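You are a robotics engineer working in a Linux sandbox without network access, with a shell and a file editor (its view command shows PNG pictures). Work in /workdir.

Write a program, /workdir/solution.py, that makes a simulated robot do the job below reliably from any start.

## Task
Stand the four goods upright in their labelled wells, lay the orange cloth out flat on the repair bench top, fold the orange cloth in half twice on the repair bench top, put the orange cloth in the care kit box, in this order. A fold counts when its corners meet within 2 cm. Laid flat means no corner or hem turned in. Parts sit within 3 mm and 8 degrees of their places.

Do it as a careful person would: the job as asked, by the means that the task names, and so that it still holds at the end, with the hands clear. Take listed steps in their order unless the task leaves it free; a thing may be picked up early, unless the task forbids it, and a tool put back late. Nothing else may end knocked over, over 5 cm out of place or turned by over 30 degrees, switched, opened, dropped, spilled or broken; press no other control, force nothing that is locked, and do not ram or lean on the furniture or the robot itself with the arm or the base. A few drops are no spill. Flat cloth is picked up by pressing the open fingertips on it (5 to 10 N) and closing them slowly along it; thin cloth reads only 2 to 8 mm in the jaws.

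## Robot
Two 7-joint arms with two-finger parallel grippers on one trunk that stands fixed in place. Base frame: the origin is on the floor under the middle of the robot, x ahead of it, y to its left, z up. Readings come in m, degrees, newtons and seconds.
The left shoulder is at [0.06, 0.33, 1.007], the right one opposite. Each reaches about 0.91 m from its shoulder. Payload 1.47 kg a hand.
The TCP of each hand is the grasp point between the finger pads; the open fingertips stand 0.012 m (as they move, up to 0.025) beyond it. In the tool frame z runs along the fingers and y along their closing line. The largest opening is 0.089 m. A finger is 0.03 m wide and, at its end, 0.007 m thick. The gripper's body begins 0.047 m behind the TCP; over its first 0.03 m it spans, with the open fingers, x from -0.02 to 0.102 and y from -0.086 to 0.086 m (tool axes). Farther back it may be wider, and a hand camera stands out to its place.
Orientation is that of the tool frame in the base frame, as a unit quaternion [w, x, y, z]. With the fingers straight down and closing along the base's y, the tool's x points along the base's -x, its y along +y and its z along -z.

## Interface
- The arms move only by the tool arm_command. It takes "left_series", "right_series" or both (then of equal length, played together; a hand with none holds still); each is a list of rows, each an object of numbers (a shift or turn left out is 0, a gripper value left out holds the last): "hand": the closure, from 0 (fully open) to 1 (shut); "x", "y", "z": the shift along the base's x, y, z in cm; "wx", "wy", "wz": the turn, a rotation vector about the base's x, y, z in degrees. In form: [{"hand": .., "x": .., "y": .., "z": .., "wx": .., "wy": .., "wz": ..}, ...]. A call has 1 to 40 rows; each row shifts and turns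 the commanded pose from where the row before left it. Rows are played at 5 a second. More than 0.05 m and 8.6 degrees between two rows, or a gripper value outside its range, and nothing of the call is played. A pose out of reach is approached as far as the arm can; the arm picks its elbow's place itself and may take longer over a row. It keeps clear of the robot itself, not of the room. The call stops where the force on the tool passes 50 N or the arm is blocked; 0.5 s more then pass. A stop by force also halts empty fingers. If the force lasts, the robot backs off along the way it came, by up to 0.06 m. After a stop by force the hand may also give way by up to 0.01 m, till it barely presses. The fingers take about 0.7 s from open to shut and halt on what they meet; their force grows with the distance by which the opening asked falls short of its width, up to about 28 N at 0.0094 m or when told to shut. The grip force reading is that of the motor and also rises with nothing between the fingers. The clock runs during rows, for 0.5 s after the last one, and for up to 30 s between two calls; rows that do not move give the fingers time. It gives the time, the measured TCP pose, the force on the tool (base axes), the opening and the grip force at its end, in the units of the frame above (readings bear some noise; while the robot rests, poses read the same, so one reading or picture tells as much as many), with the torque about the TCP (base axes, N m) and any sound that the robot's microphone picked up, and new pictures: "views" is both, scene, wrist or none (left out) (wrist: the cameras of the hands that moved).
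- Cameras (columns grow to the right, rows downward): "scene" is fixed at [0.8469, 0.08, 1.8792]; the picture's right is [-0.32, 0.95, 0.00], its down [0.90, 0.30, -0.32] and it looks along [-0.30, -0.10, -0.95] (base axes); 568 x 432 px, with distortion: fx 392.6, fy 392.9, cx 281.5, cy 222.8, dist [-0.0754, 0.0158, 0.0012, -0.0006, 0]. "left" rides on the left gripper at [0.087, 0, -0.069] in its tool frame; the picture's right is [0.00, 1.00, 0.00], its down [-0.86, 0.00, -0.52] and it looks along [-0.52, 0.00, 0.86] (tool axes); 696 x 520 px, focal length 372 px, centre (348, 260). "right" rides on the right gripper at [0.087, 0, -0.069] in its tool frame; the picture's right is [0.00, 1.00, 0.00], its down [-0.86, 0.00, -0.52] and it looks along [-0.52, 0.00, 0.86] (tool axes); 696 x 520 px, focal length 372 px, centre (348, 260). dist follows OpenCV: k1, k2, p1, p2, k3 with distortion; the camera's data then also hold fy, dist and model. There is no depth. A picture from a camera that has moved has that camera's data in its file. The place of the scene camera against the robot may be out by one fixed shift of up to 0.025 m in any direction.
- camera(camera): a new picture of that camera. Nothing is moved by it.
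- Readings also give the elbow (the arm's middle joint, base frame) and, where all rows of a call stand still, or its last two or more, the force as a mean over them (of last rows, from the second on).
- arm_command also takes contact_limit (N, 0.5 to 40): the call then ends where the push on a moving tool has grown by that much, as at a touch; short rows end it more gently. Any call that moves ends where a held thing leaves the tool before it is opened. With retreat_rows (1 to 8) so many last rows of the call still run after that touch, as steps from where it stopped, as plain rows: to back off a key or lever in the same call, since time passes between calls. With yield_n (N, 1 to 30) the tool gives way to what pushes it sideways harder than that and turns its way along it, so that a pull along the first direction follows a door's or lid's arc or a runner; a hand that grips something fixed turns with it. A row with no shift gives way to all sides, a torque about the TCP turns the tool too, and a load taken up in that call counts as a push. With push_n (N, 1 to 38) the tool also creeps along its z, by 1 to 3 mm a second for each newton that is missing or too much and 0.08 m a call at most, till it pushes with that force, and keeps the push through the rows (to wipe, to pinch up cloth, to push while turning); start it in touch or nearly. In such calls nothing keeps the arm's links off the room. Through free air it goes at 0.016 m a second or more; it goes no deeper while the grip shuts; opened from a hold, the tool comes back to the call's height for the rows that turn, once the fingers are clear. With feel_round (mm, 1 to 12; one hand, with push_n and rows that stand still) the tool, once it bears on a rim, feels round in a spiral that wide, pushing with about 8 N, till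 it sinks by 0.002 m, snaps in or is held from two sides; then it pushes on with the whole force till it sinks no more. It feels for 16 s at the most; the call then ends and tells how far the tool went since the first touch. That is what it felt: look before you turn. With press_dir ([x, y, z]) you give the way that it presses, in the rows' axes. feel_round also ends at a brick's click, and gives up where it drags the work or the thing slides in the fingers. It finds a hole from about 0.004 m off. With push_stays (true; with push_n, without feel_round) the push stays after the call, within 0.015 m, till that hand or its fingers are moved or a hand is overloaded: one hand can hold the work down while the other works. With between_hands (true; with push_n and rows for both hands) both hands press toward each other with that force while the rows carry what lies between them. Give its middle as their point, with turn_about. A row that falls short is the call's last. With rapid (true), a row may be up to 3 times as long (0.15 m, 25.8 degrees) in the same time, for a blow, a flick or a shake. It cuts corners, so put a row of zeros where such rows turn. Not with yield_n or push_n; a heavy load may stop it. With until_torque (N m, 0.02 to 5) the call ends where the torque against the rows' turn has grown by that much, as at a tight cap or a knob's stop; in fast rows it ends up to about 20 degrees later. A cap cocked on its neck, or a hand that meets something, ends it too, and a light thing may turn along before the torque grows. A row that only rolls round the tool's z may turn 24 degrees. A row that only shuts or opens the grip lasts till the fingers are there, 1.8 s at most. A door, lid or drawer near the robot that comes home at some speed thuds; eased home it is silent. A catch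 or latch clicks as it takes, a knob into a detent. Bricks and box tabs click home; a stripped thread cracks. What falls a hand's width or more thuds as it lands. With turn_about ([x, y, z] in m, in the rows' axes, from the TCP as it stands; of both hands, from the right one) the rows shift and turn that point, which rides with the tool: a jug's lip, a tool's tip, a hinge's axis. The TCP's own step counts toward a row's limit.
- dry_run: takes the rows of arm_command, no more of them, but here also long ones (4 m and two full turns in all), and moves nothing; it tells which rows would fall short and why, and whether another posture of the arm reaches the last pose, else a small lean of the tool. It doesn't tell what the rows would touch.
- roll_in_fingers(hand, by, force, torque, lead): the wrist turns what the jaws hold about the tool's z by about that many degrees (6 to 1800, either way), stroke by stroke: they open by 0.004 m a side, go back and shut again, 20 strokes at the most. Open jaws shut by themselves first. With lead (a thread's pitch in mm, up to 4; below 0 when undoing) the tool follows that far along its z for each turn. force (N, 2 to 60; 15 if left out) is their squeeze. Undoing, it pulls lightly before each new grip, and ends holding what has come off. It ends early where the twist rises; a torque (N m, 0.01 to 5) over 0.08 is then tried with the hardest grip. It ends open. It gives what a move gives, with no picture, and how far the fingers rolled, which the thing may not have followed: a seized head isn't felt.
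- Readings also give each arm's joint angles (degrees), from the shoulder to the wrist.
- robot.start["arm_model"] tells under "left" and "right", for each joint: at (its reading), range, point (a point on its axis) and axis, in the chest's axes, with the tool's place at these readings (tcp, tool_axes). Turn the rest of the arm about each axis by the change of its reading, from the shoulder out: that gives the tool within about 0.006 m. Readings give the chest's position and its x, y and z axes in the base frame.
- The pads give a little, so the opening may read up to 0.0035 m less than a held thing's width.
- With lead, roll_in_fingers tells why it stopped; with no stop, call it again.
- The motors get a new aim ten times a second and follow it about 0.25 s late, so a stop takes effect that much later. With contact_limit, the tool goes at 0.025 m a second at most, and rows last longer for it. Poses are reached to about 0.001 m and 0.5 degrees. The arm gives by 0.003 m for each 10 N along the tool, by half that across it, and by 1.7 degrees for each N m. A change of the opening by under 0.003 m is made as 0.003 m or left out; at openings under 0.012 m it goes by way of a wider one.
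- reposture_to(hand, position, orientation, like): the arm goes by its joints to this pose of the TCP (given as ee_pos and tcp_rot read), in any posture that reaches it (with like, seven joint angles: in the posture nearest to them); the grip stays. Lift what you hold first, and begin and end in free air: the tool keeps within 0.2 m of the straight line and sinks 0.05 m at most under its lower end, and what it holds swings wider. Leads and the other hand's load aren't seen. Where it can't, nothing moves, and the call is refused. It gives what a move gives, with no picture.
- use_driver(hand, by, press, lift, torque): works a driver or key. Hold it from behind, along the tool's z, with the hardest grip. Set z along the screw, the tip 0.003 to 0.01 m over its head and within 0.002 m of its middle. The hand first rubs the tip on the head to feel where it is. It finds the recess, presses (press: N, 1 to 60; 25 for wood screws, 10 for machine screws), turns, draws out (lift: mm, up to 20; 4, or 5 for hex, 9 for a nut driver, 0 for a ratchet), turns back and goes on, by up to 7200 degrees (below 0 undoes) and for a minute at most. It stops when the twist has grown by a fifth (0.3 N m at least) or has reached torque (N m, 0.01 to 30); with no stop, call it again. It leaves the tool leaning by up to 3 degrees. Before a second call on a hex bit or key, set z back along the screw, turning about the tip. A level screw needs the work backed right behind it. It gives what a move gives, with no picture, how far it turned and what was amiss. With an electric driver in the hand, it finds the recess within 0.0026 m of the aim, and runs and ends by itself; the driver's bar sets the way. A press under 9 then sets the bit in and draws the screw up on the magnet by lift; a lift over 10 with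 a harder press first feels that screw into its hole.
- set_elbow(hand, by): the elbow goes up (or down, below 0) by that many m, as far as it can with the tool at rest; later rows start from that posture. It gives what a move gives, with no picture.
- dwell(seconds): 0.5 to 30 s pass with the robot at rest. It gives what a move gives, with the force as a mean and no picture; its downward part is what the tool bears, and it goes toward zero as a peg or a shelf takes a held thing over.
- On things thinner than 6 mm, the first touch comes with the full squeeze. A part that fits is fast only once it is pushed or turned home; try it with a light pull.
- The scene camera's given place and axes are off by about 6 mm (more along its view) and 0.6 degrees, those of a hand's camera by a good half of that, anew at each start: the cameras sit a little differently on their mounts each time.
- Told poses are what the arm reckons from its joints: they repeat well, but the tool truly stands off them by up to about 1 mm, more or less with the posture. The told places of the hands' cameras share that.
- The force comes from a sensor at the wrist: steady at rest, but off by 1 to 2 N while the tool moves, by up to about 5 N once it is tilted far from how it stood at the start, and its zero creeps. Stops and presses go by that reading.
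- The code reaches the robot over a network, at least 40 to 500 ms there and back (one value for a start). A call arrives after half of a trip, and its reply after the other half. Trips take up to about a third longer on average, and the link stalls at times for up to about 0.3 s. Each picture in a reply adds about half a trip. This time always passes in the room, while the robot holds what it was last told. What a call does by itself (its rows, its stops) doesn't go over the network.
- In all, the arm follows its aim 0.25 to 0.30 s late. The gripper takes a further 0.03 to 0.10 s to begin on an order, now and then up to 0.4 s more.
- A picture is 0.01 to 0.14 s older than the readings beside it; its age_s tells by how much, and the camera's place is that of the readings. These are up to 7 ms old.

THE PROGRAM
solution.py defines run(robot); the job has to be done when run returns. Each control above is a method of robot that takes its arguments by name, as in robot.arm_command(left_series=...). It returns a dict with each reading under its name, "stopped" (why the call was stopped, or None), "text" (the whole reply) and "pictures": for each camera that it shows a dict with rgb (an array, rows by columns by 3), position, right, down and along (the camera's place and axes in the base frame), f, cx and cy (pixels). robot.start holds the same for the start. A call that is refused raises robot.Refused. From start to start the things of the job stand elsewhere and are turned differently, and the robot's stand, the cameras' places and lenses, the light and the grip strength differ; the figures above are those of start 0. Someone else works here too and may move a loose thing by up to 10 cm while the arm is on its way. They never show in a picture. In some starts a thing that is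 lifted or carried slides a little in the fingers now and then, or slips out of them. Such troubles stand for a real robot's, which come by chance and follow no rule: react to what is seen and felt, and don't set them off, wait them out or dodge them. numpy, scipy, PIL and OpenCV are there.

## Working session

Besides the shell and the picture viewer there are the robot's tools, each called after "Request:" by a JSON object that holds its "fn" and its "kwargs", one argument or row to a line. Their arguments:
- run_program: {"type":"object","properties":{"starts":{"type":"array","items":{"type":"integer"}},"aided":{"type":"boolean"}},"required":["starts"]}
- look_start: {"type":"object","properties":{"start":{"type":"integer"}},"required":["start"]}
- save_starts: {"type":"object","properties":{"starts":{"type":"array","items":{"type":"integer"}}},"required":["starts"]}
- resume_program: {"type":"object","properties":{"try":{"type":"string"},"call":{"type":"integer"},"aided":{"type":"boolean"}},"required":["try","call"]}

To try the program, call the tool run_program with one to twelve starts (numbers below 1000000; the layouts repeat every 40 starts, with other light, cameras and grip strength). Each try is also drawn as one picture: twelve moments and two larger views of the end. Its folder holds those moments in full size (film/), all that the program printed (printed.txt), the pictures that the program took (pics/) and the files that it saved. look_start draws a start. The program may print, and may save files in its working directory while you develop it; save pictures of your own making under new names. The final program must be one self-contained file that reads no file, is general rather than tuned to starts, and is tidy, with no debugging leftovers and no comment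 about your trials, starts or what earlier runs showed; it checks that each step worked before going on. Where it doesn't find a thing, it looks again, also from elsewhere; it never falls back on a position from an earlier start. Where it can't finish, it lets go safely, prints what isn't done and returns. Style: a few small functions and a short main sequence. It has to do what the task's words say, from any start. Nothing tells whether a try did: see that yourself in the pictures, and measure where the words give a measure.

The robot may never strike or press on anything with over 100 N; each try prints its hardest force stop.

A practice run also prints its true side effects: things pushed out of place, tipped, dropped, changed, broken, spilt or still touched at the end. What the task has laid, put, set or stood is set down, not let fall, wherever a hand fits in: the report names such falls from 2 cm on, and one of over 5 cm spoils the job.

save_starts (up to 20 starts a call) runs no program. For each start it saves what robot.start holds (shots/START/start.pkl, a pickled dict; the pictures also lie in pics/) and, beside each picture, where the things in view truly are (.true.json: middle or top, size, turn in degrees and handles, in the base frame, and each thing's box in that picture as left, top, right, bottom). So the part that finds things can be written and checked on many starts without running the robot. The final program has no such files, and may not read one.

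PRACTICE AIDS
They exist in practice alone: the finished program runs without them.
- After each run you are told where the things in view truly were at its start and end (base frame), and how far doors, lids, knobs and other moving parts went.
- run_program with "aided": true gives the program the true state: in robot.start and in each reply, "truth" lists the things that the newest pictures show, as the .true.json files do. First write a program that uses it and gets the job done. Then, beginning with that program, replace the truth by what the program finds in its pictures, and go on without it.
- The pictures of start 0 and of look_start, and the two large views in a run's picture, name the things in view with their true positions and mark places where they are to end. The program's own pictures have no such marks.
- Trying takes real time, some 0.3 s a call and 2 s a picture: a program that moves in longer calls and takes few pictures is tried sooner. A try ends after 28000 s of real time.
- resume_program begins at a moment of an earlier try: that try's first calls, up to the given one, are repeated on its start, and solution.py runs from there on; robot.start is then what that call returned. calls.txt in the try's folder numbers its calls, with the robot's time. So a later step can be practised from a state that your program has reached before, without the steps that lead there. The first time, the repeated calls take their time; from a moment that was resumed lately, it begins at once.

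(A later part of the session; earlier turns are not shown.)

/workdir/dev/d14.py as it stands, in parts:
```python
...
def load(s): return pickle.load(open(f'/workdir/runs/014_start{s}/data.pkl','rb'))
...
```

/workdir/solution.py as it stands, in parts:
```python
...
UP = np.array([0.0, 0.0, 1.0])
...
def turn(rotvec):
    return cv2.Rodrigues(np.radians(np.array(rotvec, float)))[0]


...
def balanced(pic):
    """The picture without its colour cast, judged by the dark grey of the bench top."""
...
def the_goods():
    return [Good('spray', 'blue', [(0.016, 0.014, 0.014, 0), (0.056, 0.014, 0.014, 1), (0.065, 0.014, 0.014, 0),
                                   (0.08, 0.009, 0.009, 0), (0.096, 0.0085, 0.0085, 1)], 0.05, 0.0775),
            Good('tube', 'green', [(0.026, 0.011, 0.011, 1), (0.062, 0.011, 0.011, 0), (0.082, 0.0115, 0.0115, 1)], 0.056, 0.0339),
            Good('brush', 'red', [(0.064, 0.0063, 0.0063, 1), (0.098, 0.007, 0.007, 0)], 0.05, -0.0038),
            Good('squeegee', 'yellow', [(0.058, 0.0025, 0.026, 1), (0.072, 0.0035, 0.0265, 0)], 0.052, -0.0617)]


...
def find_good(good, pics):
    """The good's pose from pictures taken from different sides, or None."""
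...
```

View /workdir/v/a.png

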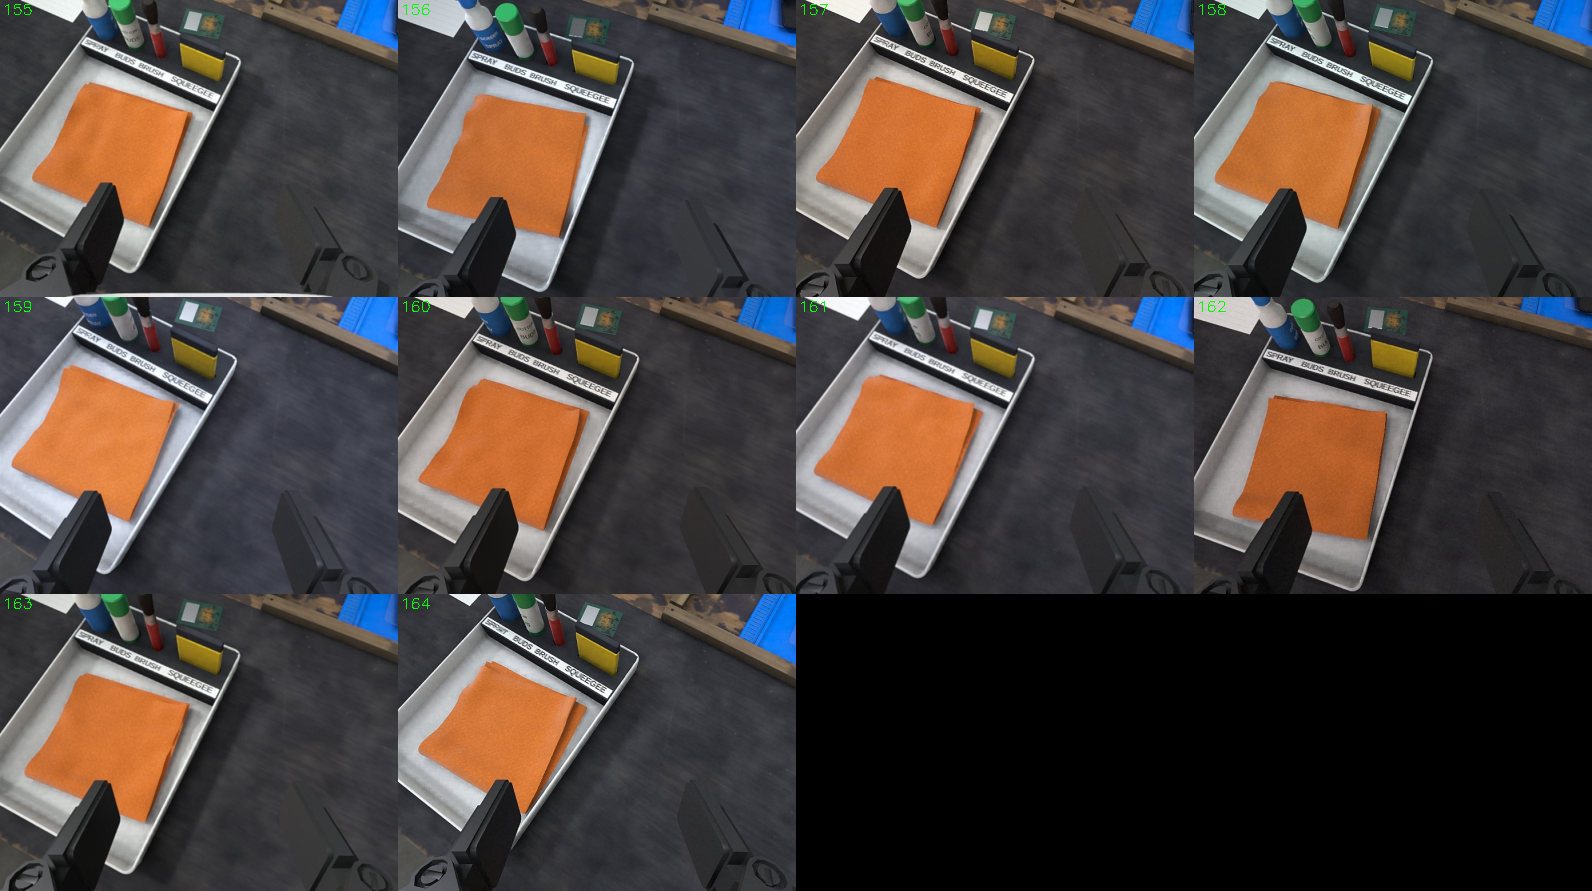

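View /workdir/v/b.png

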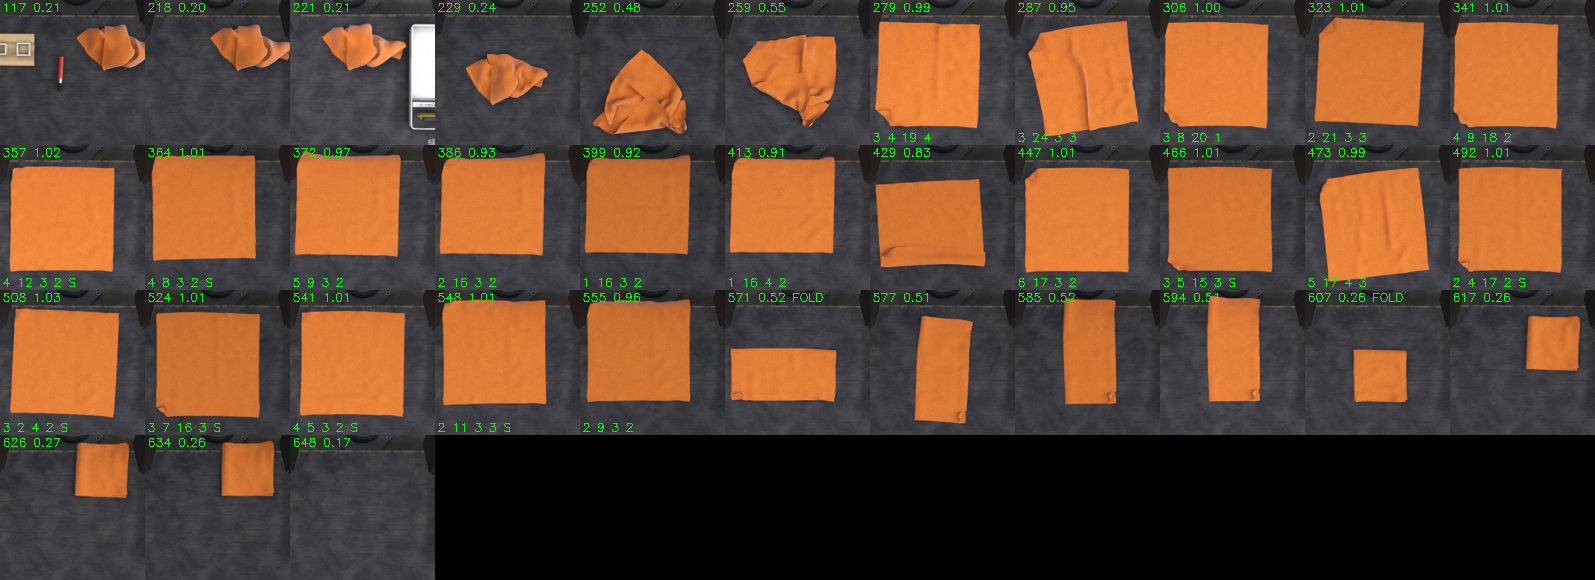

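```bash
cd /workdir && grep -il "goal" shots/0/pics/*.true.json start0/pics/*.json 2>/dev/null; python3 - <<'EOF'
import json,glob
for f in glob.glob('shots/0/pics/*scene*.true.json'):
    T=json.load(open(f)); T=T if isinstance(T,list) else T.get('things',T)
    for t in T:
        if any(w in str(t) for w in ('goal','squeegee','care kit','well')): print(str(t)[:500])
EOF
cat > /tmp/gd.py <<'EOF'
import glob,json
exec(open('/workdir/solution.py').read())
np.set_printoptions(precision=1,suppress=True,linewidth=200)
E={155:([651,280,0],[751,358,752,314,752,276,752,218]),156:([656,226,1],[757,305,757,260,758,222,759,164]),157:([656,281,0],[758,359,757,316,758,277,758,218]),158:([650,280,0],[750,359,751,315,752,277,751,218]),159:([648,326,-1],[750,404,749,359,749,321,749,264]),160:([650,280,0],[751,360,751,315,752,277,752,219]),161:([658,281,0],[760,360,760,314,759,278,759,219]),162:([650,180,1],[750,260,750,214,750,177,754,120]),163:([651,279,0],[751,359,751,315,753,276,752,218]),164:([663,376,-1],[766,453,765,408,765,370,764,313])}
L=np.array([(np.reshape(g,(4,2))-b[:2])@turn(UP*b[2])[:2,:2] for b,g in E.values()]); print('mean in box',L.mean(0).ravel())
W=1000*np.array([g.well for g in the_goods()])
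for s,l in zip(E,L): print(s,'vs model',np.linalg.norm(l-W,axis=1),'vs mean',np.linalg.norm(l-L.mean(0),axis=1))
for s in (162,158,163):
    P=sorted(glob.glob(f'runs/047_start{s}/pics/*left.json'),key=lambda j:int(j.split('/')[-1].split('_')[0]))[-2:]
    pics=[]
    for j in P:
        pic={k:np.array(v) for k,v in json.load(open(j)).items()}; pic['rgb']=cv2.imread(j[:-5]+'.png')[...,::-1].copy(); pic['rgb']=balanced(pic); pics.append(pic)
    try:
        p=find_good(the_goods()[3],pics); print(s,'squeegee foot',1000*p[0],'lean',np.degrees(p[1][:2,2]))
    except Exception as e: print(repr(e))
EOF
python3 /tmp/gd.py; python3 - <<'EOF'
import glob,json,cv2,numpy as np
ims=[]
for d in sorted(glob.glob('runs/047_start*')):
    for j in sorted(glob.glob(d+'/pics/*right.json'),key=lambda j:int(j.split('/')[-1].split('_')[0])):
        J=json.load(open(j)); n=int(j.split('/')[-1].split('_')[0])
        if J['position'][2]>1.2 and abs(J['right'][1])>.98 and J['along'][0]<-.08 and n>25:
            im=cv2.resize(cv2.imread(j[:-5]+'.png')[:400],(400,230),interpolation=cv2.INTER_AREA); cv2.putText(im,'%s %d'%(d[-3:],n),(2,14),0,.5,(0,255,0)); ims.append(im); print(d[-3:],n,end='; ')
ims=ims[:16]; ims+=[0*ims[0]]*(-len(ims)%4)
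cv2.imwrite('v/a.png',np.vstack([np.hstack(ims[i:i+4]) for i in range(0,len(ims),4)]))
EOF
```

```text
{'name': 'yellow felt squeegee', 'centre': [0.646, -0.321, 0.802], 'size': [0.053, 0.007, 0.072], 'yaw': -89.0, 'tilt': 0, 'foot_top_z': [0.766, 0.838], 'box': [155, 230, 178, 244]}
{'name': 'care kit box', 'top': [0.615, 0.28, 0.764], 'size': [0.198, 0.2], 'yaw': -90.0}
{'name': 'care kit box', 'centre': [0.65, 0.28, 0.773], 'size': [0.206, 0.28, 0.026], 'yaw': -90.0, 'tilt': 0, 'foot_top_z': [0.76, 0.786], 'box': [321, 248, 419, 369]}
mean in box [101.1  78.8 101.   34.1 101.5  -3.8 101.7 -61.8]
155 vs model [0.5 1.  1.  1. ] vs mean [1.4 0.1 0.5 0.7]
156 vs model [2.4 2.3 2.8 2.8] vs mean [2. 2. 2. 2.]
157 vs model [2.1 1.5 2.  2.4] vs mean [1.2 0.9 0.5 1.2]
158 vs model [1.5 1.5 2.2 1. ] vs mean [1.1 0.9 0.9 0.7]
159 vs model [2.4 1.  1.2 2.5] vs mean [1.1 0.9 0.7 1.6]
160 vs model [2.7 1.5 2.2 2.1] vs mean [1.2 0.9 0.9 0.9]
161 vs model [2.5 2.2 1.3 1. ] vs mean [0.9 1.5 0.9 0.7]
162 vs model [1.6 1.7 0.9 2.9] vs mean [0.6 1.9 1.8 1.2]
163 vs model [2.5 2.1 2.2 1.2] vs mean [1.6 2.1 0.9 1.1]
164 vs model [2.1 1.4 2.1 2.1] vs mean [0.5 0.5 0.7 0.7]
162 squeegee foot [757.3 120.4 767.8] lean [0. 0.]
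158 squeegee foot [751.  222.9 771.5] lean [0. 0.]
163 squeegee foot [752.7 218.1 773.6] lean [0. 0.]
159 117; 160 160; 164 150; 
```

View /workdir/v/a.png

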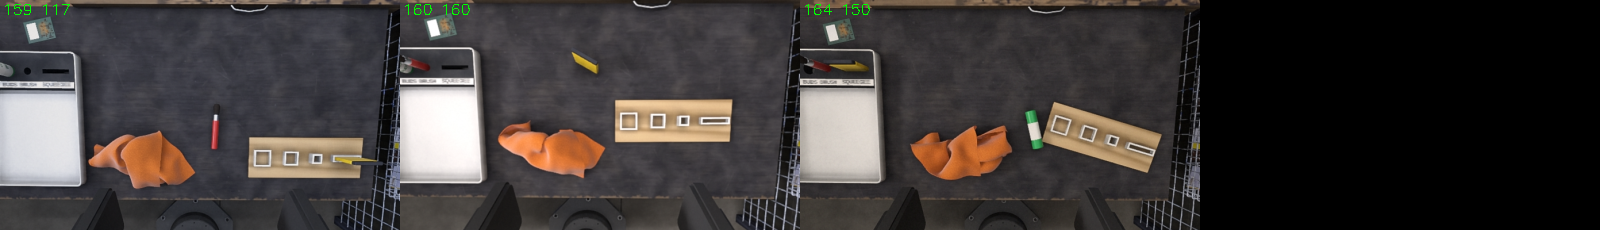

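View /workdir/runs/047_start162/film.png

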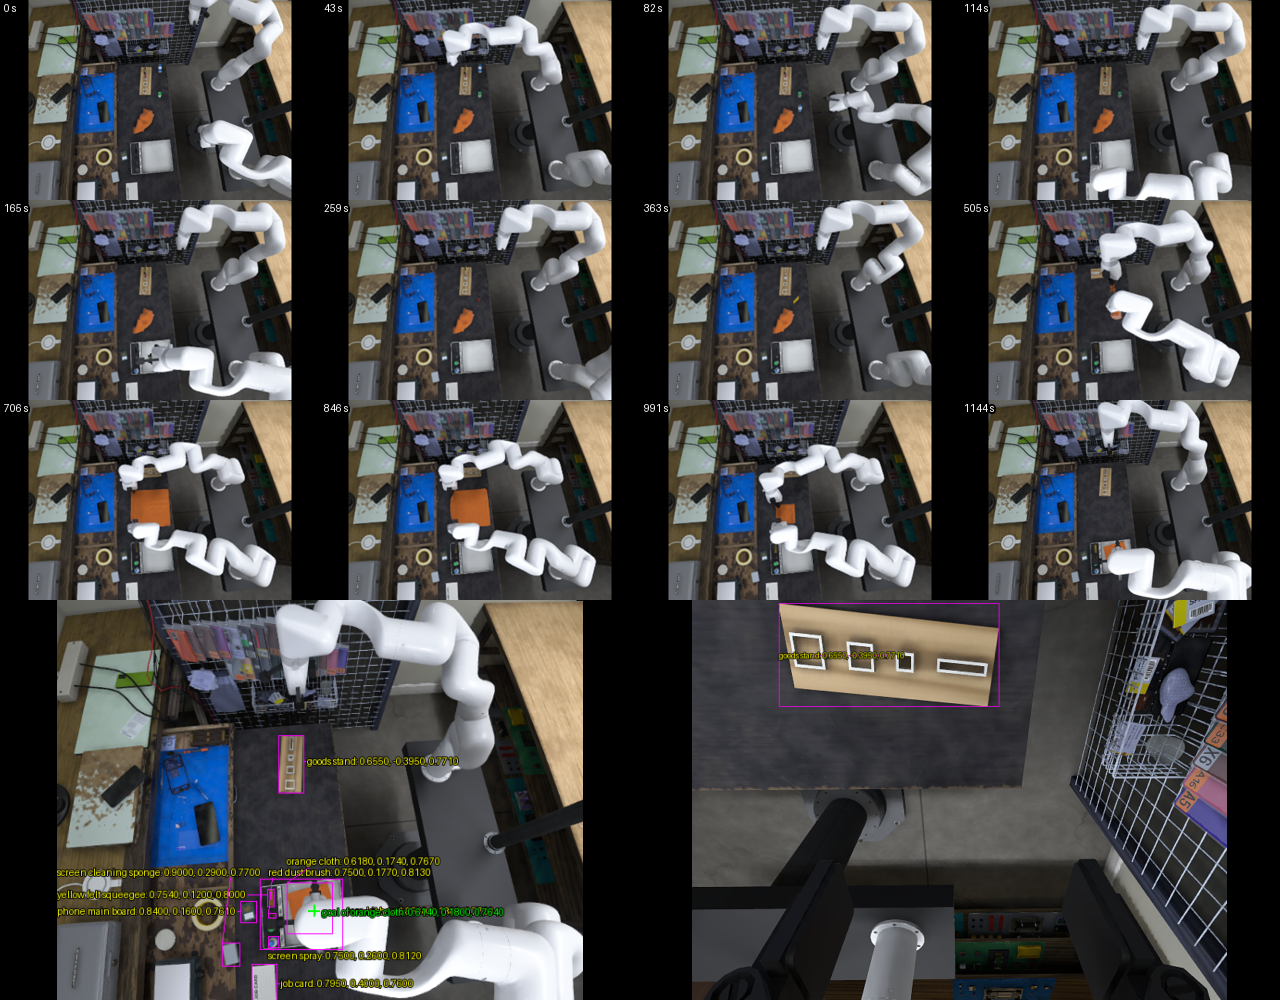

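```bash
cd /workdir && cmp solution.py runs/047_start164/solution.py && echo "identical to tested"; grep -nE "^(import|from) " solution.py; grep -nE "\bopen\(|pickle|imread|imwrite|truth|#D|\blog\(|snap\(|fumble|trial|earlier run" solution.py; python3 -m py_compile solution.py && echo compiles; tail -14 solution.py
```

```text
identical to tested
7:from contextlib import suppress
8:from itertools import product
10:import cv2
11:import numpy as np
12:from scipy.ndimage import map_coordinates
13:from scipy.optimize import least_squares
14:from scipy.spatial.transform import Rotation as Rot
compiles


def run(robot):
    rig, bench = Rig(robot), Bench()
    for hand in HANDS:
        rig.untwist(hand)
    stood = persist(check_cameras, 2, rig, bench) and persist(stand_goods, 6, rig, bench)
    packed = stood and persist(move_stand_aside, 3, rig, bench) and persist(fold_and_pack_cloth, 4, rig, bench)
    if bench.stand_home is not None:
        persist(put_stand_back, 3, rig, bench)
    stood = stood and persist(check_goods, 2, rig, bench)
    let_go_safely(rig)
    print('The goods stand in their wells.' if stood else 'Not done: not all goods stand in their wells.')
    print('The cloth lies folded in the box.' if packed else 'Not done: the cloth is not folded and in the box.')
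```

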